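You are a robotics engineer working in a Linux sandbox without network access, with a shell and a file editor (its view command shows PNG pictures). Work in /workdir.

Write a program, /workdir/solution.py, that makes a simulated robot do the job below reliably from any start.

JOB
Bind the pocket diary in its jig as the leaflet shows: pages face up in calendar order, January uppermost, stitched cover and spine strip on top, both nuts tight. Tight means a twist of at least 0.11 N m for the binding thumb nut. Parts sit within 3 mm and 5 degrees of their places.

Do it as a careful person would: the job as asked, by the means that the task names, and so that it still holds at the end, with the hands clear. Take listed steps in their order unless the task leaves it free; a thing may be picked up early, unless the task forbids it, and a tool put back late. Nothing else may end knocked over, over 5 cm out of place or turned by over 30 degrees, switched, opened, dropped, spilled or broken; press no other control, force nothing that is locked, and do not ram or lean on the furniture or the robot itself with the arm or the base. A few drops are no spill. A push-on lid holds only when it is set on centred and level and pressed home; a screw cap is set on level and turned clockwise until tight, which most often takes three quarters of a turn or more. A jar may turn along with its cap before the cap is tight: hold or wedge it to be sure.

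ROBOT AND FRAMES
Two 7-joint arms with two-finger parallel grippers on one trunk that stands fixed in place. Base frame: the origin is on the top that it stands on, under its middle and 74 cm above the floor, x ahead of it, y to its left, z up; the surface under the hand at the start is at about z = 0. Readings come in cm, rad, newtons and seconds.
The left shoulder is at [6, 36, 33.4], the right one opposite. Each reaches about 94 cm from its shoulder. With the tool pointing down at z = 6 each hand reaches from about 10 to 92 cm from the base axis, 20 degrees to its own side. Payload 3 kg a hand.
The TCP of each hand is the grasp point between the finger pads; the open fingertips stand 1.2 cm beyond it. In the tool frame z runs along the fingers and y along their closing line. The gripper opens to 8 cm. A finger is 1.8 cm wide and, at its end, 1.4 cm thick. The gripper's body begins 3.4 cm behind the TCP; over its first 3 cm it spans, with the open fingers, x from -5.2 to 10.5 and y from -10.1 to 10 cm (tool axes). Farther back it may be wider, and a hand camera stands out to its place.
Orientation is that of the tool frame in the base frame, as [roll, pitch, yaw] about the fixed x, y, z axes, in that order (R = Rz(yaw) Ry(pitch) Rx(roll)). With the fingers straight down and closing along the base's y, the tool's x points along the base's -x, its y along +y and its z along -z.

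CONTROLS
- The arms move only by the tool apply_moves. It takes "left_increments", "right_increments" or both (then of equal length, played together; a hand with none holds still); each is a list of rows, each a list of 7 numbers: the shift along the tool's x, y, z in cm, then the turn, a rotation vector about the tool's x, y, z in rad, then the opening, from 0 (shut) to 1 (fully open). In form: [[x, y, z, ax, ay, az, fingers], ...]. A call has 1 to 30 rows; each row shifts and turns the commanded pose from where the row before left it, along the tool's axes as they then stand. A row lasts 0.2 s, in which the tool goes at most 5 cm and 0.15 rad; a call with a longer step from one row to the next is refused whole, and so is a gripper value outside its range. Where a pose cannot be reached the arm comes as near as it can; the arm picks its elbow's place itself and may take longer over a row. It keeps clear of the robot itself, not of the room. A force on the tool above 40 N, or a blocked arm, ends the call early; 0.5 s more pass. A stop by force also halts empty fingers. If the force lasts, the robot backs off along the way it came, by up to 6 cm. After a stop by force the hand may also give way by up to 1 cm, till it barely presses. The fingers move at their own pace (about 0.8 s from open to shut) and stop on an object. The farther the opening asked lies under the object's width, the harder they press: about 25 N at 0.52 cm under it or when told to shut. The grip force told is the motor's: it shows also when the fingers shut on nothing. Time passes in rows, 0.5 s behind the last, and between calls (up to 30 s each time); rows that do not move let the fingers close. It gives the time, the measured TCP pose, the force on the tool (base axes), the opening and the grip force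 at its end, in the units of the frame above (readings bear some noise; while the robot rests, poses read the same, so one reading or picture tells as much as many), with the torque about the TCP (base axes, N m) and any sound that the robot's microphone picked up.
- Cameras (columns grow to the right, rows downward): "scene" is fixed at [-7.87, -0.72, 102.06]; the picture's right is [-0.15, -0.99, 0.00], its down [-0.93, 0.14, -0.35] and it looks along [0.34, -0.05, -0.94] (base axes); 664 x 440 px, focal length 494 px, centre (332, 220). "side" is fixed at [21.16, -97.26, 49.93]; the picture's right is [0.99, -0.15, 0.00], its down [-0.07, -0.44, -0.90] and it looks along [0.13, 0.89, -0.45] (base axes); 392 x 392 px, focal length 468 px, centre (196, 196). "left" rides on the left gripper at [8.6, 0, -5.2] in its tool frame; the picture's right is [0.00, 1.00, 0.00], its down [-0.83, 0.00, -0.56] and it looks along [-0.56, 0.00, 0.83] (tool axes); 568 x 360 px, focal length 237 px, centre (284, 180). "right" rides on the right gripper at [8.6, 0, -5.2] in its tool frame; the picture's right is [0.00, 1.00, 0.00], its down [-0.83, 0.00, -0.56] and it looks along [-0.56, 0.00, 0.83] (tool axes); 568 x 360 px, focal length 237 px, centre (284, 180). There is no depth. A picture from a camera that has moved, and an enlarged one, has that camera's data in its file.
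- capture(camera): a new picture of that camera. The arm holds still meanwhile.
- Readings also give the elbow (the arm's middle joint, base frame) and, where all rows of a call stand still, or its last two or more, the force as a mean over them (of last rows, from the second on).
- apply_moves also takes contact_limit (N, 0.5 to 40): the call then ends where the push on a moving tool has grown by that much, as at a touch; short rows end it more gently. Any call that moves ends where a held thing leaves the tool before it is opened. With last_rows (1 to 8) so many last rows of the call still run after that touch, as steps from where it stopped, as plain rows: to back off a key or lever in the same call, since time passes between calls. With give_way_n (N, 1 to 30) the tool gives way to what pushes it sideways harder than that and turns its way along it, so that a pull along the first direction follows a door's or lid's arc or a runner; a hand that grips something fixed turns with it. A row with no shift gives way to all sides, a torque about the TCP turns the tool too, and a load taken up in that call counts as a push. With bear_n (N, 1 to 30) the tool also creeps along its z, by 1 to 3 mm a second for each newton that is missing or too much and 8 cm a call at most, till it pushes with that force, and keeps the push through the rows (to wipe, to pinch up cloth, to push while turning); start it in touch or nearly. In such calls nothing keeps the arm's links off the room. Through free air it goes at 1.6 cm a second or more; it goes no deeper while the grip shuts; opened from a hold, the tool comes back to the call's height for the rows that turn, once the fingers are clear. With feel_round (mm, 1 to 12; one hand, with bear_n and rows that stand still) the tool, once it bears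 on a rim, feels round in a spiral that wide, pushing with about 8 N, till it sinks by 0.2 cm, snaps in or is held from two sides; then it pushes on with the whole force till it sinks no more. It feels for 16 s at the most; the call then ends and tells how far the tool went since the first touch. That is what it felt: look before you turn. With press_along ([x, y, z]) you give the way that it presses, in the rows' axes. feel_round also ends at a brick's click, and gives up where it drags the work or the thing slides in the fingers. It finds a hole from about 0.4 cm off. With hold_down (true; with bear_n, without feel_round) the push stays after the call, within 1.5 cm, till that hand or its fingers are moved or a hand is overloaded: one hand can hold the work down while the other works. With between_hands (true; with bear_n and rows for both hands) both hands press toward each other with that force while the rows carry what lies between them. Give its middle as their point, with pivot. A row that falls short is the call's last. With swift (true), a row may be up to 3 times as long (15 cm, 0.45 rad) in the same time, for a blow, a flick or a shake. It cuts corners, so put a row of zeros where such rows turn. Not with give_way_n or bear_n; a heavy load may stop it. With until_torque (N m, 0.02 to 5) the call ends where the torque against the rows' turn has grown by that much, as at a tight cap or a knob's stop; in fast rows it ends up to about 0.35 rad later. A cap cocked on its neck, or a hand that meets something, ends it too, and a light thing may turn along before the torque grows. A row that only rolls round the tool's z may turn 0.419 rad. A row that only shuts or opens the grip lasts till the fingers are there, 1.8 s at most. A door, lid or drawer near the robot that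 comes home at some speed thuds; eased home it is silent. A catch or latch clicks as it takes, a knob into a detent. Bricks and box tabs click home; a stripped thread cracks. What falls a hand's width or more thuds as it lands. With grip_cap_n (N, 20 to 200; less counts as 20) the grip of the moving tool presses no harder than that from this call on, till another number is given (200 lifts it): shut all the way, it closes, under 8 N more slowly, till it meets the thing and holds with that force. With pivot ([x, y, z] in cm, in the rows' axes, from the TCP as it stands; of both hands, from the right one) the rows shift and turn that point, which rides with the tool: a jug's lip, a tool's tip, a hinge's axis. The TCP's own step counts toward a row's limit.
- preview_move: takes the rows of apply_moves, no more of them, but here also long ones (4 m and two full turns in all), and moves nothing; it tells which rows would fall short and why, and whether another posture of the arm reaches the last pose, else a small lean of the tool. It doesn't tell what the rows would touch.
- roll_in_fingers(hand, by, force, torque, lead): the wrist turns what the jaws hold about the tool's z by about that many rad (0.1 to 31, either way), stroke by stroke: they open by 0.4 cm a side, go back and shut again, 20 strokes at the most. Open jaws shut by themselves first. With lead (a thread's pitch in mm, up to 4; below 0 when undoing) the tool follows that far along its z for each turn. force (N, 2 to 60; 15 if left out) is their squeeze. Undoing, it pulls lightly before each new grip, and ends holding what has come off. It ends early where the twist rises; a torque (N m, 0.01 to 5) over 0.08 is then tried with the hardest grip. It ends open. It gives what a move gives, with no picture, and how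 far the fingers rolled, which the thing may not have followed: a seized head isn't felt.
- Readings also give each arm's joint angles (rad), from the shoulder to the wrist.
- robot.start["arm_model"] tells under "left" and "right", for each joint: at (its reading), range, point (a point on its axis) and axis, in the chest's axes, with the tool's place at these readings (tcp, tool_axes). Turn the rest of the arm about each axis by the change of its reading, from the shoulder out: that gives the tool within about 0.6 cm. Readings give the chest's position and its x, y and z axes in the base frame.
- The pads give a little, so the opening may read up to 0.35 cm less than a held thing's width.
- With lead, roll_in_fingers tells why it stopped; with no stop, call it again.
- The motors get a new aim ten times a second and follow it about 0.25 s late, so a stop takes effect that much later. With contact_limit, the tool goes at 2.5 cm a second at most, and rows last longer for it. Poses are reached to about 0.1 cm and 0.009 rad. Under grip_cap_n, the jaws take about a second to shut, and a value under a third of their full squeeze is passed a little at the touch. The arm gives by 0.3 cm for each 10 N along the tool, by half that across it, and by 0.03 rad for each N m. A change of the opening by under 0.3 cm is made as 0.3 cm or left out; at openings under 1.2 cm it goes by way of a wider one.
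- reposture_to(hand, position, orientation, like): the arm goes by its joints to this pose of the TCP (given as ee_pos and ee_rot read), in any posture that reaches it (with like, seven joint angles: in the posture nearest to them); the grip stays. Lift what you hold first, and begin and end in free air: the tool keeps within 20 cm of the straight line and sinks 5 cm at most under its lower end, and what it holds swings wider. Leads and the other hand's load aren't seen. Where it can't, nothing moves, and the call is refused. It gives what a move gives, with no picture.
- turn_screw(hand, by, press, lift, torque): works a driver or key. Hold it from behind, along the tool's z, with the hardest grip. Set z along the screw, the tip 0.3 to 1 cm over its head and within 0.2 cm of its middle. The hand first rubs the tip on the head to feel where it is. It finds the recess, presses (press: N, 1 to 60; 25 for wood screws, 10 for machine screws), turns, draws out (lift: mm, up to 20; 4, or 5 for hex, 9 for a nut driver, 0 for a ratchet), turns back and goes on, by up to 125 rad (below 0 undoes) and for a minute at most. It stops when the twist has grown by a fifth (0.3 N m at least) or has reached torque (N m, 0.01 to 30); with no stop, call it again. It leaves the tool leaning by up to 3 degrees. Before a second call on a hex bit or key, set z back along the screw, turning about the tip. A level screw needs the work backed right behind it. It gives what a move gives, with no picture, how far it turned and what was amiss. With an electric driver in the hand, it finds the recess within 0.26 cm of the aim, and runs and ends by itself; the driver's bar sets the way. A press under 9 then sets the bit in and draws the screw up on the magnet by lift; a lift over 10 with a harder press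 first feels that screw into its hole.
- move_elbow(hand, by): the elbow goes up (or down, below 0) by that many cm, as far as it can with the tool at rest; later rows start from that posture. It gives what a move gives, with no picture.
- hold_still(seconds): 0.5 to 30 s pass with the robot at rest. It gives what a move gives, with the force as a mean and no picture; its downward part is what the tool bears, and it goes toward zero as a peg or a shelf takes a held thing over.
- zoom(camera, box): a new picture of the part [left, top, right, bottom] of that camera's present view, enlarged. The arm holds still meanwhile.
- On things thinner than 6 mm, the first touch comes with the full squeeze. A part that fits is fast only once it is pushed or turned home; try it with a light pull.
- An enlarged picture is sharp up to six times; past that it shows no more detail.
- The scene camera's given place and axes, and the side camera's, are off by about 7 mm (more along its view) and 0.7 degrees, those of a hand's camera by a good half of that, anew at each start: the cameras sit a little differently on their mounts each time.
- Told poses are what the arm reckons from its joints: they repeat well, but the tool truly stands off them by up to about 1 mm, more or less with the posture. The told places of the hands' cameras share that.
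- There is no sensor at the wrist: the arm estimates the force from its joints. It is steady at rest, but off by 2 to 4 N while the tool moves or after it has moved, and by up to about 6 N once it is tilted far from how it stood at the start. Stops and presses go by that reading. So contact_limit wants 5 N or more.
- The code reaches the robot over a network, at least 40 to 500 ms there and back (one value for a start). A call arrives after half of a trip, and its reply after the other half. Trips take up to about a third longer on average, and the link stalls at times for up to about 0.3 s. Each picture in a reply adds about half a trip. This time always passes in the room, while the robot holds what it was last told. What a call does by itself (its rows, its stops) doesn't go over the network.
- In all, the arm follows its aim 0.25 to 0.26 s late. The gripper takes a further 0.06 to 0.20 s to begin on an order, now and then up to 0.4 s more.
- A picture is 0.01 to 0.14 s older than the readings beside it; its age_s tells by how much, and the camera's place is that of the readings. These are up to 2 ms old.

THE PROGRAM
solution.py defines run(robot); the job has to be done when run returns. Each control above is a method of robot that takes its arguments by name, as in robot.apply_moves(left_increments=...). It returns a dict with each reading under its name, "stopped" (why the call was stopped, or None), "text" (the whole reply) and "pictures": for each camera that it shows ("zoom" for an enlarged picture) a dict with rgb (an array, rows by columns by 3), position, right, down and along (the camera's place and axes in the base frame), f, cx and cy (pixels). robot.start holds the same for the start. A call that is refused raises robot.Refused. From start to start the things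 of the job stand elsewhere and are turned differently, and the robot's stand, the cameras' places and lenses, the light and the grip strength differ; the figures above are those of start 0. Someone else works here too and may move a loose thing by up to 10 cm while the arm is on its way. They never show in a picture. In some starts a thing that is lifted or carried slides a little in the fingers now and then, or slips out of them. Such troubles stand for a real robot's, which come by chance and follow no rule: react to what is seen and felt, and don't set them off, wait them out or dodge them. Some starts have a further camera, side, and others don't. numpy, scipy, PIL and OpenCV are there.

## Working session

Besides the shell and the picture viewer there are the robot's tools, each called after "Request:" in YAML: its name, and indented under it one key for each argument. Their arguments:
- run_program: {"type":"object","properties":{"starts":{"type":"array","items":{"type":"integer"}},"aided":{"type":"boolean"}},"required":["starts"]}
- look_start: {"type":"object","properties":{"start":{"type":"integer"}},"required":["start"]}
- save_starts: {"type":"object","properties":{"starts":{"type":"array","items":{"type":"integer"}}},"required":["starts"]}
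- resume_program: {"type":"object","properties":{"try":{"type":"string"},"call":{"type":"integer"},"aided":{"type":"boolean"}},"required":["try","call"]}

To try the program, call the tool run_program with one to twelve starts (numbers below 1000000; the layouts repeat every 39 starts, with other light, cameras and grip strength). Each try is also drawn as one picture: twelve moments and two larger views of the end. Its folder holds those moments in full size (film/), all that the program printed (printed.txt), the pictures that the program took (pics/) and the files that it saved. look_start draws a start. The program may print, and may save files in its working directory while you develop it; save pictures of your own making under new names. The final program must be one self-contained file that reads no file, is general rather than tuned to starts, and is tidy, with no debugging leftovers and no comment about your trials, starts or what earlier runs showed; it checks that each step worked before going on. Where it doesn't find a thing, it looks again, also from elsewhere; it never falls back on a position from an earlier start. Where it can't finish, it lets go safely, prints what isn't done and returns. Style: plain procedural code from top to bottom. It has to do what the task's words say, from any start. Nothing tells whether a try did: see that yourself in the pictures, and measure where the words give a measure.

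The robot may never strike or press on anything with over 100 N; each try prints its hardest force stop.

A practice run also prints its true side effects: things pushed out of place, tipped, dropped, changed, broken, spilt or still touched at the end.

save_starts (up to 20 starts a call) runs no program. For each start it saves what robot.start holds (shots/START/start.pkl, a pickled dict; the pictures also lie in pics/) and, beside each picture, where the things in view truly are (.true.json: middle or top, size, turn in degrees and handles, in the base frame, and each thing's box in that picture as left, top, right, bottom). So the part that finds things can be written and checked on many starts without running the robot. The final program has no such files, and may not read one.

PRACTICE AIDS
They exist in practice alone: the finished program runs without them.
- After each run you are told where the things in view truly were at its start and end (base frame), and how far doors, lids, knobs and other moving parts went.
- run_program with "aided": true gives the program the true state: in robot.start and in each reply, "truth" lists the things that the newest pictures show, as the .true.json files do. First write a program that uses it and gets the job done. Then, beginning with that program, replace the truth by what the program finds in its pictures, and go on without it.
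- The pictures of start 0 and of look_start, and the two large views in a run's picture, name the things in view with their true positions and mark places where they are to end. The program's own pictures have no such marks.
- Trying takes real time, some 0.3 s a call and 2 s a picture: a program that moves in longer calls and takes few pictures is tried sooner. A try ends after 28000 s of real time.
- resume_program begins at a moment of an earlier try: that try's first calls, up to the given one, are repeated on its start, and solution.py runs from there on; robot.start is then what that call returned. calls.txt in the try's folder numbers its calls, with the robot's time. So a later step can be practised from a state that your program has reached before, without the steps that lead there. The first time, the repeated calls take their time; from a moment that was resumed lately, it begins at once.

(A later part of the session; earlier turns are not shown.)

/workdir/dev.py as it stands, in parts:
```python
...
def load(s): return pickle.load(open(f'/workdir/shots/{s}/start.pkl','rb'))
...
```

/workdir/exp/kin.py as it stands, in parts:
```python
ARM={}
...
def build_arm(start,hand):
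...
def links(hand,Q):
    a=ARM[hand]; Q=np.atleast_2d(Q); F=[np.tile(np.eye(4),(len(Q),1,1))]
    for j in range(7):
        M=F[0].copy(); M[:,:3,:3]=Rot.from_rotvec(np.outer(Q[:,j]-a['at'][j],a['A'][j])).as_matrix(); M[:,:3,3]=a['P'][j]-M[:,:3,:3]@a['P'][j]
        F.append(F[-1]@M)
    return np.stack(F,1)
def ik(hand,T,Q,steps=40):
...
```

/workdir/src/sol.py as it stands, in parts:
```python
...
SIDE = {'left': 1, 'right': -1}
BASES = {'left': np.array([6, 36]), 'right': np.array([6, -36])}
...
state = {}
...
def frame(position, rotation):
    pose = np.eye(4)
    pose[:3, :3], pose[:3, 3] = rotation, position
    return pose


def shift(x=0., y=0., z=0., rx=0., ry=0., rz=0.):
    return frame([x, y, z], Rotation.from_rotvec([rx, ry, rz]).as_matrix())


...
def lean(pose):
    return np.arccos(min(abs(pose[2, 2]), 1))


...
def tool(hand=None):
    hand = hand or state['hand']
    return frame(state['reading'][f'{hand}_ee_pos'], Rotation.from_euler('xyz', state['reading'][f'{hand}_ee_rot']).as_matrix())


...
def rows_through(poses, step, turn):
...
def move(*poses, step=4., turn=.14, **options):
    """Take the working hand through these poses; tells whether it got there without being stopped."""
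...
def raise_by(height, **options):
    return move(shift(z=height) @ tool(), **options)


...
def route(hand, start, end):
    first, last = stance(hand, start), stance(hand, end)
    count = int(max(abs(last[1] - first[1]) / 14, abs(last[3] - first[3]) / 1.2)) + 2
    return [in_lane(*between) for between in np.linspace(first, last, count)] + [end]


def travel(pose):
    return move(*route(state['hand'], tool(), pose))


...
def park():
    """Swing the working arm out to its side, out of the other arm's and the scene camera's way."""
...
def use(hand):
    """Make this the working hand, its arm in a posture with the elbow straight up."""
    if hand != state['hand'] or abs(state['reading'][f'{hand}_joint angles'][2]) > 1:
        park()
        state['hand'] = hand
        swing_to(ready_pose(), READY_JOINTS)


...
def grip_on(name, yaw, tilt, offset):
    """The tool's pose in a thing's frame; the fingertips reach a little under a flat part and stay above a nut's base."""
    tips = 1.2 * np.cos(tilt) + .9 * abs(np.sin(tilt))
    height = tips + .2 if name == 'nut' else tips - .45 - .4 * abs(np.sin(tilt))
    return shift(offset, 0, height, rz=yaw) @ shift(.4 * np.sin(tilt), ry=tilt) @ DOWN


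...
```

View /workdir/view/a.png

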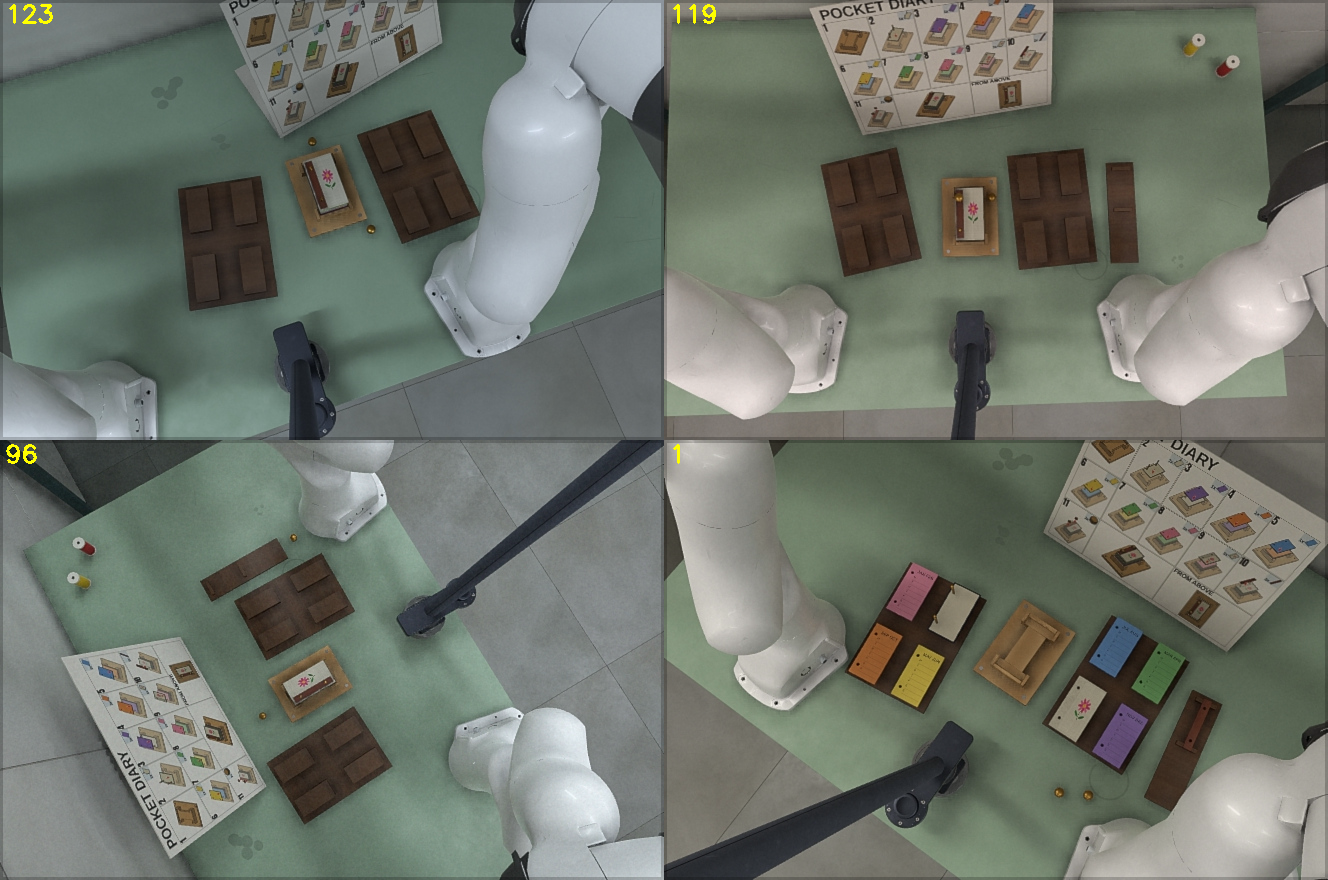

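```bash
cd /workdir && cat > t10.py <<'E'
import numpy as np,pickle
from scipy.spatial.transform import Rotation as Rot
exec(open('exp/kin.py').read())
np.set_printoptions(precision=2,suppress=True)
st=pickle.load(open('shots/0/start.pkl','rb'))
for h in('left','right'): build_arm(st,h)
print(ARM['left']['lim'])
D=np.diag([-1.,1,-1])
for p,yaw in (((19,84,36),1.3),((10,84,36),1.5),((6,90,36),1.57),((0,88,40),1.7),((6,88,50),1.57)):
    T=frame(p,Rot.from_rotvec([0,0,yaw]).as_matrix()@D)
    for like in ([.7,-.4,-2.2,2,-.4,1.1,0],[1.2,-.4,-2.7,2,-.2,1.1,0],[-1.5,0,0,2,0,1.1,0]):
        Q,ok=ik('left',T,[like]); F=links('left',Q)[0]
        print(p,ok,Q[0],'elbow',(F[3]@np.r_[ARM['left']['P'][3],1])[:3])
E
python3 t10.py; cat > exp/t3.py <<'E'

import re
def run(robot):
    state.update(robot=robot, reading=robot.start, hand=None, opening=3.4, mat={}, seat=np.eye(4), top=6, mount=dict.fromkeys(['scene', *SIDE], np.eye(4)))
    for state['hand'] in SIDE: park()
    az = np.radians(12); B = BASES['right']
    for hand in SIDE:
        use(hand)
        for tilt in (0, 20, 35, 48, 58, -12, -20):
            out = []
            for phi in (range(0, 360, 30) if tilt == 0 else range(-90, 91, 30)):
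                yaw = az + np.radians(phi) + np.pi * (tilt < 0)
                def at(r): return shift(*(B + r * np.array([np.cos(az), np.sin(az)]))) @ grip_on('nut', yaw, np.radians(tilt), 0)
                rows = rows_through([tool(), *route(hand, tool(), shift(z=6) @ at(33)), at(30), at(20), at(10)], 100, 3)
                t = robot.preview_move(**{f'{hand}_increments': rows})['text']
                m = re.search(r'row ([\d, ]+) \(row (\d+): (.*?); short by ([\d.]+) cm and ([\d.]+)', t)
                if not m: out.append(f'{phi}:ok'); continue
                r = {len(rows): 10, len(rows) - 1: 20, len(rows) - 2: 30}.get(int(m[2]), 99)
                why = 'O' if 'other' in m[3] else 'B' if 'body' in m[3] else re.sub(r'\D', '', m[3].split('at')[0])
                out.append(f"{phi}:{r + float(m[4]):.0f}{why}{'*' if 'another posture' in t else ''}{'~' if float(m[5]) > .05 else ''}" if r + float(m[4]) > 20 else f"{phi}:{r + float(m[4]):.1f}{why}{'*' if 'another posture' in t else ''}{'~' if float(m[5]) > .05 else ''}")
            print(hand[0], tilt, ' '.join(out))
    print(t[:400])
E
cat src/sol.py exp/t3.py > solution.py
```

```text
[[-2.86 -1.73 -2.86  0.1  -2.86 -0.58 -3.65]
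 [ 2.86  1.73  2.86  3.04  2.86  3.12  2.08]]
(19, 84, 36) [ True] [ 0.61  0.42 -2.03  2.17  0.4   1.19 -0.32] elbow [18.06 36.6  63.76]
(19, 84, 36) [ True] [ 1.19  0.21 -2.53  2.19  0.13  1.13 -0.11] elbow [10.41 37.77 65.72]
(19, 84, 36) [ True] [-1.4  -0.17  0.09  2.19  0.02  1.12 -0.02] elbow [ 7.21 38.53 65.95]
(10, 84, 36) [ True] [ 0.5   0.46 -2.11  2.22  0.42  1.2  -0.32] elbow [18.38 37.31 63.6 ]
(10, 84, 36) [ True] [ 1.1   0.25 -2.62  2.24  0.14  1.13 -0.1 ] elbow [10.12 37.   65.79]
(10, 84, 36) [ True] [-1.49 -0.22  0.01  2.24  0.    1.12  0.01] elbow [ 6.15 37.21 66.04]
(6, 90, 36) [ True] [ 0.42  0.1  -2.02  2.05  0.1   1.14 -0.08] elbow [ 8.69 42.94 65.21]
(6, 90, 36) [ True] [ 1.06  0.05 -2.64  2.05  0.03  1.14 -0.02] elbow [ 6.7  42.89 65.32]
(6, 90, 36) [ True] [-1.54 -0.04 -0.04  2.05 -0.    1.14  0.  ] elbow [ 5.96 42.89 65.33]
(0, 88, 40) [ True] [ 0.3   0.25 -2.08  2.02  0.23  1.25 -0.16] elbow [11.97 41.69 65.01]
(0, 88, 40) [ True] [ 0.99  0.13 -2.7   2.02  0.06  1.23 -0.03] elbow [ 7.09 40.78 65.7 ]
(0, 88, 40) [ True] [-1.59 -0.11 -0.09  2.03 -0.01  1.23  0.02] elbow [ 5.17 40.53 65.74]
(6, 88, 50) [ True] [ 0.22  0.37 -2.01  1.77  0.33  1.54 -0.26] elbow [15.61 41.48 64.14]
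(6, 88, 50) [ True] [ 1.03  0.14 -2.64  1.78  0.07  1.49 -0.05] elbow [ 8.02 40.29 65.72]
(6, 88, 50) [ True] [-1.53 -0.13 -0.03  1.78 -0.    1.48  0.  ] elbow [ 5.88 40.23 65.79]
```

Request:
run_program:
  starts: [6]
  aided: true

```text
start 6: the program ran to its end; ended at 88 s after 116 calls; force stops 0; side effects: none; picture: runs/026_start6/film.png
truly, at the start (base frame, cm): back cover middle [44.4, 14.8, 4.1], turned -87.0 degrees; purple page block middle [18.4, -23.0, 2.2], turned -91.0 degrees; orange page block middle [30.2, 23.2, 2.2], turned -87.0 degrees; blue page block middle [32.4, -14.2, 2.2], turned -91.0 degrees; yellow page block middle [30.6, 14.2, 2.2], turned -87.0 degrees; green page block middle [32.2, -23.2, 2.2], turned -91.0 degrees; pink page block middle [44.0, 23.9, 2.2], turned -87.0 degrees; stitched front cover middle [18.6, -14.0, 2.2], turned -91.0 degrees; spine strip middle [36.6, -33.0, 1.8], turned -90.0 degrees; binding thumb nut middle [16.9, -33.8, 0.6], turned -76.0 degrees; binding thumb nut middle [45.4, 0.9, 0.6], turned 28.0 degrees; leaflet middle [62.7, -5.0, 13.3], turned -89.0 degrees; gathering board middle [37.3, 19.0, 1.0], turned -87.0 degrees; cotton reel middle [67.6, -50.0, 2.8], turned -90.0 degrees
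truly, at the end (base frame, cm): back cover middle [44.4, 14.8, 4.1], turned -87.0 degrees; purple page block middle [18.4, -23.0, 2.2], turned -91.0 degrees; orange page block middle [30.2, 23.2, 2.2], turned -87.0 degrees; blue page block middle [32.4, -14.2, 2.2], turned -91.0 degrees; yellow page block middle [30.6, 14.2, 2.2], turned -87.0 degrees; green page block middle [32.2, -23.2, 2.2], turned -91.0 degrees; pink page block middle [44.0, 23.9, 2.2], turned -87.0 degrees; stitched front cover middle [18.6, -14.0, 2.2], turned -91.0 degrees; spine strip middle [36.6, -33.0, 1.8], turned -90.0 degrees; binding thumb nut middle [16.9, -33.8, 0.6], turned -76.0 degrees; binding thumb nut middle [45.4, 0.9, 0.6], turned 28.0 degrees; strip rest middle [31.6, -33.0, 0.8], turned -90.0 degrees; gathering board middle [25.4, -18.6, 1.0], turned -91.0 degrees; cotton reel middle [62.6, -57.0, 2.8], turned -90.0 degrees; cotton reel middle [67.6, -50.0, 2.8], turned -90.0 degrees; leaflet middle [62.7, -5.0, 13.3], turned -89.0 degrees
l 0 0:22B 30:19.4B 60:19.7B 90:21B 120:19.4B 150:15.9B 180:15.7B 210:15.8B 240:19.5B 270:21B 300:19.2B 330:19.7B
l 20 -90:20B -60:17.4B -30:17.6B 0:18.3B 30:17.4B 60:17.9B 90:21B
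l 35 -90:104~ -60:104~ -30:101 0:15.4B 30:15.2B 60:16.7B 90:20B
l 48 -90:108~ -60:108~ -30:104~ 0:13.0B 30:13.3B 60:1006~ 90:20B
l 58 -90:111~ -60:110~ -30:107~ 0:11.1B 30:11.7B 60:10156 90:20B
l -12 -90:21B -60:18.1B -30:14.8B 0:14.7B 30:14.8B 60:18.4B 90:21B
l -20 -90:21O -60:17.4O -30:14.2B 0:13.8B 30:14.2B 60:17.8B 90:21B
r 0 0:2146 30:2146 60:2146 90:2146 120:2146 150:15.6B 180:15.6B 210:16.3B 240:19.5B 270:20B 300:19.1B 330:19.5B
r 20 -90:20B -60:17.54 -30:17.4B 0:18.2B 30:18.2B 60:17.74 90:20B
r 35 -90:20B -60:15.7B -30:15.0B 0:15.1B 30:15.0B 60:16.5B 90:20B
r 48 -90:19.8B -60:14.6B -30:13.1B 0:12.8B 30:13.1B 60:15.4B 90:20B
r 58 -90:19.5B -60:13.6B -30:11.4B 0:11.0B 30:11.4B 60:14.7B 90:19.9B
r -12 -90:20B -60:17.8B -30:18.747 0:2147 30:17.4B 60:18.4B 90:20B
r -20 -90:20B -60:17.14 -30:16.647 0:18.647 30:18.2B 60:17.74 90:2134
right hand would fall short: row 6, 7 (row 6: joint 3, 4 at its end (1 is at the shoulder); short by 1.1 cm and 0.0 rad; no clear posture reaches the last pose from here)
```

```bash
cd /workdir && cat > exp/t3.py <<'E'

def run(robot):
    state.update(robot=robot, reading=robot.start, hand=None, opening=3.4, mat={}, seat=np.eye(4), top=6, mount=dict.fromkeys(['scene', *SIDE], np.eye(4)))
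    for state['hand'] in SIDE: park()
    use('left')
    for tilt in (48, 55, 58, 61, 64, 68, -20, -26, -32):
        t = np.radians(tilt)
        at = shift(24 if tilt > 0 else 40, 46) @ grip_on('nut', 0, t, 0)
        travel(shift(z=6) @ at); move(shift(z=2) @ at)
        move(shift(z=-.8) @ at, step=.15, contact_limit=5)
        p = tool(); a = np.sign(t) * lean(p)
        print(tilt, round(np.degrees(a), 1), p[:3, 3], 'corner', round(1.2 * np.cos(a) + .9 * abs(np.sin(a)), 2), state['reading']['left_wrist_torque'], str(state['reading']['stopped'])[:20])
        raise_by(6)
E
cat src/sol.py exp/t3.py > solution.py
```

```text
(no output)
```

Request:
run_program:
  starts: [6]
  aided: true

```text
start 6: the program ran to its end; ended at 102 s after 41 calls; force stops 1, the hardest at 40 N; side effects: none; picture: runs/027_start6/film.png
truly, at the start (base frame, cm): back cover middle [44.4, 14.8, 4.1], turned -87.0 degrees; purple page block middle [18.4, -23.0, 2.2], turned -91.0 degrees; orange page block middle [30.2, 23.2, 2.2], turned -87.0 degrees; blue page block middle [32.4, -14.2, 2.2], turned -91.0 degrees; yellow page block middle [30.6, 14.2, 2.2], turned -87.0 degrees; green page block middle [32.2, -23.2, 2.2], turned -91.0 degrees; pink page block middle [44.0, 23.9, 2.2], turned -87.0 degrees; stitched front cover middle [18.6, -14.0, 2.2], turned -91.0 degrees; spine strip middle [36.6, -33.0, 1.8], turned -90.0 degrees; binding thumb nut middle [16.9, -33.8, 0.6], turned -76.0 degrees; binding thumb nut middle [45.4, 0.9, 0.6], turned 28.0 degrees; leaflet middle [62.7, -5.0, 13.3], turned -89.0 degrees; gathering board middle [37.3, 19.0, 1.0], turned -87.0 degrees; cotton reel middle [67.6, -50.0, 2.8], turned -90.0 degrees
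truly, at the end (base frame, cm): back cover middle [44.4, 14.8, 4.1], turned -87.0 degrees; purple page block middle [18.4, -23.0, 2.2], turned -91.0 degrees; orange page block middle [30.2, 23.2, 2.2], turned -87.0 degrees; blue page block middle [32.4, -14.2, 2.2], turned -91.0 degrees; yellow page block middle [30.6, 14.2, 2.2], turned -87.0 degrees; green page block middle [32.2, -23.2, 2.2], turned -91.0 degrees; pink page block middle [44.0, 23.9, 2.2], turned -87.0 degrees; stitched front cover middle [18.6, -14.0, 2.2], turned -91.0 degrees; spine strip middle [36.6, -33.0, 1.8], turned -90.0 degrees; binding thumb nut middle [16.9, -33.8, 0.6], turned -76.0 degrees; binding thumb nut middle [45.4, 0.9, 0.6], turned 28.0 degrees; gathering board middle [37.3, 19.0, 1.0], turned -87.0 degrees
48 48.2 [24.45 46.    1.49] corner 1.47 [0.26, -0.37, 0.02] stopped in row 17 (l
55 54.8 [24.4  46.02  1.68] corner 1.43 [0.3, -0.46, 0.15] stopped in row 16 (l
58 58.0 [24.33 46.02  2.01] corner 1.4 [0.06, -0.34, 0.11] stopped in row 13 (l
61 61.1 [24.43 45.99  2.39] corner 1.37 [0.07, -0.31, 0.04] stopped in row 10 (l
64 63.9 [24.45 45.97  2.7 ] corner 1.34 [0.23, -0.32, -0.01] stopped in row 8 (le
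68 67.6 [24.47 45.96  3.1 ] corner 1.29 [0.12, -0.25, 0.05] stopped in row 4 (le
-20 -20.1 [39.91 45.91  1.47] corner 1.44 [0.26, -0.41, 0.27] stopped in row 16 (l
-26 -26.0 [39.68 46.08  1.5 ] corner 1.47 [0.45, -0.32, 0.36] stopped in row 17 (l
-32 -31.6 [39.65 46.1   1.52] corner 1.49 [0.47, -0.07, 0.17] stopped in row 18 (l
```

```bash
cd /workdir && wc -l src/*.py && sed -n 1,420p src/sol.py
```

```text
   79 src/debug.py
  841 src/sol.py
  805 src/sol_v1.py
   33 src/spot.py
  130 src/vis.py
 1888 total
"""Bind the pocket diary: stack covers, page blocks and spine strip on the posts in the jig, then tighten both nuts.

Lengths are in cm, angles in rad, poses are 4 x 4 matrices. A thing's own frame has its origin under its middle,
x along its length and the holes or posts toward +y.
"""
from itertools import product

import cv2
import numpy as np
from numpy.linalg import inv, norm
from scipy.ndimage import uniform_filter1d
from scipy.spatial.transform import Rotation

ORDER = ['back cover', 'purple page block', 'orange page block', 'blue page block', 'yellow page block',
         'green page block', 'pink page block', 'front cover', 'spine strip']
SIZES = {**dict.fromkeys(ORDER, (10.4, 5.5, .4)), 'back cover': (10.8, 5.8, .3), 'front cover': (10.8, 5.8, .3),
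         'spine strip': (10, 1.5, .4), 'nut': (1.74, 1.74, 1.25), 'jig': (16.94, 11.94, .88), 'leaflet': (4, 42, 0)}
LIES_AT = {**dict.fromkeys(ORDER, 2), 'spine strip': 1.6, 'nut': 0}
# Colours relative to the table mat, as log(RB/GG), log(R/B) and log brightness, then their tolerances.
COLOURS = {
    'mat': (0, 0, -.2, .16, .16, 1.2),
    'jig': (.12, .68, -.1, .18, .22, .8),
    'screw': (.24, .02, .1, .2, .23, 1.2),
    'board': (.32, .48, -.7, .15, .3, 1),
    'leaflet': (.24, .08, .2, .12, .13, .7),
    'back cover': (.21, .17, .2, .15, .16, .7),
    'purple page block': (.94, -.22, -.15, .3, .25, 1),
    'orange page block': (.16, 1.08, -.15, .2, .28, 1),
    'blue page block': (.25, -.65, -.1, .24, .28, 1),
    'yellow page block': (-.46, .98, -.05, .26, .29, 1),
    'green page block': (-.52, .06, -.1, .23, .22, 1),
    'pink page block': (.91, .27, 0, .25, .22, 1),
    'front cover': (.21, .15, .2, .15, .16, .7),
    'spine strip': (.55, .66, -.65, .14, .38, 1),
    'nut': (-.28, 1.12, -.4, .42, .55, 1.4)}
POSTS = np.array([[3.3, 1.9, 0], [-3.3, 1.9, 0]])
BED, WALL_TOP, POST_TIP, STACK_TOP = 2.6, 3.5, 6.8, 6.0
LANE_HEIGHT = 10.5
STROKE = 4.4
SIDE = {'left': 1, 'right': -1}
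BASES = {'left': np.array([6, 36]), 'right': np.array([6, -36])}
READY_JOINTS = [0, -.45, 0, 2.7, 0, .9, 0]
PARKED_JOINTS = [.7, 0, -2, 2.1, 0, 1.1, 0]
DOWN = np.diag([-1., 1, -1, 1])
CELL = .25
GRID = np.stack(np.meshgrid(np.arange(-8, 72, CELL), np.arange(-80, 64, CELL), indexing='ij'), -1)

state = {}


class Trouble(Exception):
    """A step cannot be finished."""


# ---------------------------------------------------------------- geometry

def frame(position, rotation):
    pose = np.eye(4)
    pose[:3, :3], pose[:3, 3] = rotation, position
    return pose


def shift(x=0., y=0., z=0., rx=0., ry=0., rz=0.):
    return frame([x, y, z], Rotation.from_rotvec([rx, ry, rz]).as_matrix())


def carry(pose, points):
    return np.asarray(points) @ pose[:3, :3].T + pose[:3, 3]


def heading(pose):
    return np.arctan2(pose[1, 0] - pose[0, 1], pose[0, 0] + pose[1, 1])


def lean(pose):
    return np.arccos(min(abs(pose[2, 2]), 1))


def level(pose, height):
    return shift(*pose[:2, 3], height, rz=heading(pose))


def apart(one, other):
    return norm(one[:3, 3] - other[:3, 3])


def block(length, width, high, low=0.):
    return np.array([[x * length / 2, y * width / 2, z] for x in (-1, 1) for y in (-1, 1) for z in (low, high)])


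def lathe(profile, x=0., y=0.):
    turn = np.linspace(0, 2 * np.pi, 32, endpoint=False)
    return np.vstack([np.c_[x + r * np.cos(turn), y + r * np.sin(turn), np.full(32, z)] for r, z in profile])


def model_of(name):
    """The convex solids, each with its colour, whose outlines show a thing in a picture."""
    if name == 'jig':
        screws = [(lathe([(.35, 1), (.35, 1.1)], x, y), 'screw') for x in (-7.4, 7.4) for y in (-4.8, 4.8)]
        return [(block(*SIZES[name]), name)] + screws
    if name == 'nut':
        return [(lathe([(.8, 0), (.87, .08), (.87, .92), (.8, 1), (.6, 1.14), (.3, 1.23), (.01, 1.25)]), name)]
    if name in ('post', 'posts'):
        profile = [(.25, state['top']), (.25, POST_TIP - .25), (.18, POST_TIP - .07), (.01, POST_TIP)]
        return [(lathe(profile, x, y), 'nut') for x, y, _ in (POSTS if name == 'posts' else [(0, 0, 0)])]
    if name == 'back cover':
        return [(block(10.3, 5.3, .3, .3), name)]
    return [(block(*SIZES[name]), name)]


# ---------------------------------------------------------------- pictures

def pixels(view, points):
    """Array indices (column, row) of points given in the camera's frame."""
    return points[..., :2] / np.maximum(points[..., 2:], .5) * view['f'] + view['centre']


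def sample(image, at):
    return cv2.remap(image, at[..., 0].astype(np.float32), at[..., 1].astype(np.float32), cv2.INTER_LINEAR)


def chroma(rgb):
    return np.log(rgb + 4) @ np.float32([[1, 1, 1 / 3], [-2, 0, 1 / 3], [1, -1, 1 / 3]])


def mat_colour(rgb):
    """The commonest greenish colour of a picture."""
    tones = chroma(cv2.blur(rgb, (3, 3))).reshape(-1, 3)
    tones = tones[(tones[:, 2] > 3.6) & (tones[:, 0] < -.2)]
    counts, a, b = np.histogram2d(tones[:, 0], tones[:, 1], 60, [[-.7, -.1], [-.3, .35]])
    i, j = np.unravel_index(cv2.GaussianBlur(counts, (0, 0), 2).argmax(), counts.shape)
    return np.median(tones[np.hypot(tones[:, 0] - a[i], tones[:, 1] - b[j]) < .07], 0)


def likeness(view, rgb, colour):
    tone = np.array(COLOURS[colour])
    return 1 / (1 + (((chroma(rgb) - state['mat'][view['name']] - tone[:3]) / tone[3:]) ** 2).sum(-1) ** 2)


def camera_of(view):
    return view['told'] @ state['mount'][view['name']]


def hide(view, solid, pose):
    """Leave the part of a picture that a solid covers out of all later searches."""
    corners = pixels(view, carry(inv(camera_of(view)) @ pose, solid))
    cv2.fillConvexPoly(view['clear'], cv2.convexHull(corners.astype(np.int32)), 0)


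def look(name=None, zoom_on=None):
    """Take a picture, by default with the working hand, and if asked twice enlarged around a point."""
    name = name or state['hand']
    if zoom_on is None:
        picture = state['robot'].capture(camera=name)['pictures'][name]
    else:
        wide = state['wide view']
        half = (wide['centre'] + .5) / 2
        middle = pixels(wide, carry(inv(camera_of(wide)) @ wide['tool'] @ inv(tool()), zoom_on)).clip(half, 3 * half)
        box = np.r_[middle - half, middle + half].astype(int).tolist()
        picture = state['robot'].zoom(camera=name, box=box)['pictures']['zoom']
    axes = Rotation.from_matrix(np.transpose([picture['right'], picture['down'], picture['along']]))
    view = {'name': name, 'rgb': picture['rgb'].astype(np.float32), 'f': picture['f'],
            'centre': np.array([picture['cx'], picture['cy']]) - .5, 'told': frame(picture['position'], axes.as_matrix()),
            'clear': np.zeros(picture['rgb'].shape[:2], np.float32)}
    view['clear'][3:-3, 3:-3] = 1
    if name in SIDE:
        view['tool'] = tool()
        pad = block(2, 1.6, 1.25, -1) + [0, .8, 0]
        shank = np.array([[x, y, z] for x in (-1.1, 1.1) for y, z in [(.7, -.8), (1.7, 1), (3.5, -3.4), (2, -3.4)]])
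        for solid in (pad, shank):
            for side in (-1, 1):
                hide(view, (solid + [0, width() / 2 - .15, 0]) * [1, side, 1], view['tool'])
        if zoom_on is None:
            state['wide view'] = view
    return view


def from_above(view, height):
    """A picture laid onto the grid at this height, and where on the grid it shows anything."""
    at = pixels(view, carry(inv(camera_of(view)), np.dstack([GRID, np.full(GRID.shape[:2], height)])))
    return sample(view['rgb'], at), sample(view['clear'], at)


def spot(view, name, height, near=(0, -5), within=77):
    """The pose at which a thing's colour and size match a picture best, or None if they match nowhere."""
    rgb, seen = from_above(view, height + SIZES[name][2] / 2)
    match = likeness(view, rgb, name) * seen
    if name == 'back cover':
        flower = seen * (chroma(rgb)[..., 0] - state['mat'][view['name']][0] > .9)
        match -= 5 * flower
    half = np.array(SIZES[name][:2]) / 2
    reach = int(norm(half + 1) / CELL)
    offsets = np.dstack(np.mgrid[-reach:reach + 1, -reach:reach + 1]) * CELL
    allowed = norm(GRID - near, axis=2) < within
    best, pose = .25, None
    for yaw in np.radians({'nut': [0], 'leaflet': range(-30, 31, 2)}.get(name, range(-90, 90, 6))):
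        turned = offsets @ shift(rz=yaw)[:2, :2]
        outside = norm(offsets, axis=2) - half[0] if name == 'nut' else (abs(turned) - half).max(2)
        inner = outside < -.1
        ring = (outside > .4) & (outside < 1) & (name != 'leaflet' or turned[..., 0] < 0)
        scores = cv2.filter2D(match, -1, inner / inner.sum()) - 2 * cv2.filter2D(match.clip(0), -1, ring / ring.sum())
        cell = np.unravel_index((scores * allowed).argmax(), scores.shape)
        if scores[cell] * allowed[cell] > best:
            best, pose = scores[cell], shift(*GRID[cell], height, rz=yaw)
    return pose


def outline(view, solid, to_camera):
    """Points along the silhouette of a convex solid, with their pixels and outward normals."""
    corners = pixels(view, carry(to_camera, solid))
    hull = cv2.convexHull(corners.astype(np.float32), returnPoints=False)[:, 0]
    hull = np.r_[hull, hull[0]]
    sides = np.diff(corners[hull], axis=0)
    lengths = norm(sides, axis=1) + 1e-9
    along = np.r_[0, np.cumsum(lengths)]
    steps = np.linspace(0, along[-1], int(np.clip(along[-1] / 5, 12, 200)), endpoint=False)
    points = np.stack([np.interp(steps, along, c) for c in solid[hull].T], 1)
    normals = (sides[:, ::-1] * [1, -1] / lengths[:, None])[np.searchsorted(along, steps, 'right') - 1]
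    return points, pixels(view, carry(to_camera, points)), normals


def find_edges(view, solid, colour, to_camera, reach):
    """Search across a solid's expected outline for the step from its colour to another."""
    points, at, normals = outline(view, solid, to_camera)
    clear = sample(view['clear'], at[None])[0] > .99
    points, at, normals = points[clear], at[clear], normals[clear]
    if not clear.any():
        return points, at, normals, np.zeros(0)
    steps = np.arange(-reach - 5, reach + 5.1, .5)
    line = at[:, None] + steps[:, None] * normals[:, None]
    rgb = np.mean([sample(view['rgb'], line + k * normals[:, None, ::-1] * [1, -1]) for k in (-2, -1, 0, 1, 2)], 0)
    slope = norm(np.gradient(uniform_filter1d(rgb, 3, axis=1), axis=1), axis=2)
    inside = likeness(view, uniform_filter1d(rgb, 4, axis=1), colour)
    drop = np.clip(np.roll(inside, 6, 1) - np.roll(inside, -6, 1), 0, 1)
    peak = (slope >= np.roll(slope, 1, 1)) & (slope >= np.roll(slope, -1, 1)) & (abs(steps) <= reach)
    score = drop * np.sqrt(slope) * peak * (sample(view['clear'], line) > .99)
    row, best = np.arange(len(at)), score.argmax(1)
    before, top, after = (slope[row, np.clip(best + k, 0, len(steps) - 1)] for k in (-1, 0, 1))
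    offset = steps[best] + .25 * np.clip((after - before) / (2 * top - before - after + 1e-6), -1, 1)
    weight = (score[row, best] > 0) * np.clip(drop[row, best] / .4, 0, 1) ** 2
    return points, at + offset[:, None] * normals, normals, weight


def fit(views, name, place, slack, reaches):
    """Find the numbers x, each about as large as its slack, with which place(x, view) lays a thing's
    outlines on the pictures. Also gives the share of those outlines that the pictures confirm."""
    slack = np.maximum(slack, 1e-6)
    x = np.zeros(len(slack))
    for reach in reaches:
        found = [[find_edges(v, *solid, place(x, v), reach) for solid in model_of(name)] for v in views]
        edges = [[np.concatenate(column) for column in zip(*solids)] for solids in found]
        weight = np.concatenate([e[3] for e in edges])

        def misfit(x):
            return np.concatenate([((pixels(v, carry(place(x, v), points)) - at) * normals).sum(1)
                                   for v, (points, at, normals, _) in zip(views, edges)])

        for scale in (1, .5, .3, .2, .2):
            miss = misfit(x)
            slopes = np.stack([misfit(x + d) - miss for d in np.diag(slack) * 1e-3], 1) * 1e3
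            trust = weight / (1 + (miss / (scale * reach)) ** 2) ** 2 / (.2 * reach + .9) ** 2
            x = x - slack * np.linalg.solve(slopes.T * trust @ slopes + np.eye(len(x)), slopes.T @ (trust * miss) + x / slack)
    return x, np.sum(weight * (abs(misfit(x)) < 1.5)) / max(len(weight), 12)


def refine(views, name, pose, slack, reaches=(20, 10, 5, 3)):
    """A thing's pose fitted to pictures, with slack along and about its own axes, and the share confirmed."""
    x, share = fit(views, name, lambda x, view: inv(camera_of(view)) @ pose @ shift(*x), slack, reaches)
    return pose @ shift(*x), share


def locate(views, name, guess):
    """The pose of a thing that lies about at the guess, or None."""
    tilt = 0 if name == 'nut' else .1
    pose, _ = refine(views, name, guess, (1, 1, 1 if len(views) > 1 or tilt else 0, tilt, tilt, .1))
    for height in (LIES_AT[name], 0):
        if abs(pose[2, 3] - height) < .3 and lean(pose) < (.25 if name == 'spine strip' else .06):
            pose, _ = refine(views, name, level(pose, height), (.3, .3, 0, 0, 0, .03), (5, 3))
    if refine(views[-1:], name, pose, np.zeros(6), (3,))[1] < .35:
        return None
    if name not in ('nut', 'spine strip'):
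        holes = lathe([(.08, SIZES[name][2]), (.2, SIZES[name][2])])[None] + POSTS[:, None]
        bright = [sample(views[0]['rgb'], pixels(views[0], carry(inv(camera_of(views[0])) @ pose, holes * side))).mean()
                  for side in ([1, 1, 1], [1, -1, 1])]
        if bright[1] < .85 * bright[0]:
            pose = pose @ shift(rz=np.pi)
    return pose


# ---------------------------------------------------------------- moving

def call(control, **arguments):
    state['reading'] = getattr(state['robot'], control)(**arguments)
    return state['reading']


def tool(hand=None):
    hand = hand or state['hand']
    return frame(state['reading'][f'{hand}_ee_pos'], Rotation.from_euler('xyz', state['reading'][f'{hand}_ee_rot']).as_matrix())


def width():
    return state['reading'][f"{state['hand']}_width"]


def rows_through(poses, step, turn):
    rows = []
    for start, end in zip(poses, poses[1:]):
        twist = Rotation.from_matrix(start[:3, :3].T @ end[:3, :3]).as_rotvec()
        count = int(max(apart(start, end) / step, norm(twist) / turn)) + 1
        for k in range(count):
            axes = start[:3, :3] @ Rotation.from_rotvec(twist * k / count).as_matrix()
            rows.append([*axes.T @ (end[:3, 3] - start[:3, 3]) / count, *twist / count, state['opening'] / 8])
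    return np.array(rows).tolist()


def move(*poses, step=4., turn=.14, **options):
    """Take the working hand through these poses; tells whether it got there without being stopped."""
    rows = rows_through([tool(), *poses], step, turn)
    for first in range(0, len(rows), 30):
        reply = call('apply_moves', **{f"{state['hand']}_increments": rows[first:first + 30]}, **options)
        if reply['stopped'] or 'out of reach' in reply['text']:
            return False
    return True


def raise_by(height, **options):
    return move(shift(z=height) @ tool(), **options)


def fingers(opening):
    state['opening'] = opening
    call('apply_moves', **{f"{state['hand']}_increments": [[0, 0, 0, 0, 0, 0, opening / 8]]})


def middle_yaw(hand, pose):
    """The upright tool's yaw at this place with the wrist in the middle of its range."""
    out = pose[:2, 3] - BASES[hand]
    return np.arctan2(out[1], out[0]) - SIDE[hand] * np.pi / 4


def stance(hand, pose):
    """A tool pose as position, yaw within the wrist's range, and lean."""
    middle = middle_yaw(hand, pose)
    yaw = middle + (heading(pose @ DOWN) - middle + np.pi) % (2 * np.pi) - np.pi
    return np.r_[pose[:3, 3], yaw, Rotation.from_matrix((shift(rz=-yaw) @ pose @ DOWN)[:3, :3]).as_rotvec()[:2]]


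def in_lane(x, y, z, yaw, roll=0., pitch=0.):
    """The nearest tool pose in the free lane between the robot and the leaflet, above all the work."""
    least = max(28, *[base[0] + np.sqrt(max(31 ** 2 - (y - base[1]) ** 2, 0)) for base in BASES.values()])
    return shift(np.clip(x, least, 41), y, max(z, LANE_HEIGHT), rz=yaw) @ shift(rx=roll, ry=pitch) @ DOWN


def route(hand, start, end):
    first, last = stance(hand, start), stance(hand, end)
    count = int(max(abs(last[1] - first[1]) / 14, abs(last[3] - first[3]) / 1.2)) + 2
    return [in_lane(*between) for between in np.linspace(first, last, count)] + [end]


def travel(pose):
    return move(*route(state['hand'], tool(), pose))


def reachable(*poses):
    """Whether the working hand can travel to the first of these poses and go on through the others."""
    hand = state['hand']
    rows = rows_through([tool(), *route(hand, tool(), poses[0]), *poses[1:]], 100, 3)
    try:
        return 'every row is in reach' in state['robot'].preview_move(**{f'{hand}_increments': rows})['text']
    except state['robot'].Refused:
        return False


def swing_to(pose, joints):
    reply = call('reposture_to', hand=state['hand'], position=pose[:3, 3].tolist(), like=joints,
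                 orientation=Rotation.from_matrix(pose[:3, :3]).as_euler('xyz').tolist())
    if reply['stopped']:
        raise Trouble(f"the {state['hand']} arm was stopped")


def ready_pose():
    return shift(40, 36 * SIDE[state['hand']], 24) @ DOWN


def park():
    """Swing the working arm out to its side, out of the other arm's and the scene camera's way."""
    hand = state['hand']
    if hand is None:
        return
    if not travel(ready_pose()):
        move(shift(*in_lane(*tool()[:2, 3], 0, 0)[:2, 3], 22) @ frame([0, 0, 0], tool()[:3, :3]))
        if tool()[2, 3] < 16:
            raise Trouble(f'the {hand} arm is stuck')
        swing_to(ready_pose(), READY_JOINTS)
    swing_to(shift(19, 84 * SIDE[hand], 36, rz=1.3 * SIDE[hand]) @ DOWN, PARKED_JOINTS)
    state['hand'] = None


def use(hand):
    """Make this the working hand, its arm in a posture with the elbow straight up."""
    if hand != state['hand'] or abs(state['reading'][f'{hand}_joint angles'][2]) > 1:
        park()
        state['hand'] = hand
        swing_to(ready_pose(), READY_JOINTS)


# ---------------------------------------------------------------- the room

def finger_points(opening):
    return np.array([[x, side * (opening / 2 + y), z] for x in (-.9, 0, .9) for side in (-1, 1) for y in (0, .7, 1.4)
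                     for z in (1.2, 0, -1.5)])


def body_points():
    palm = [[x, y, z] for x, z in [(-2, -3.4), (-1, -3.4), (0, -3.4), (1, -3.4), (2, -3.4), (-3, -6), (3, -6), (-3, -10), (3, -10)]
            for y in np.arange(-10, 10.1, .5)]
    back = [[x, y, z] for x, z in [(-3, -3.8), (-4, -4.1), (-5.2, -4.6), (-5.2, -7), (-5.2, -10)] for y in np.arange(-4, 4.1, .5)]
    camera = [[x, y, z] for x, z in [(5, -5), (7, -4), (10.5, -3.4), (11, -5.5), (10, -8)] for y in np.arange(-2.5, 2.6, .5)]
    return np.vstack([palm, back, camera, lathe([(5, z) for z in range(-28, -11, 4)])])
```

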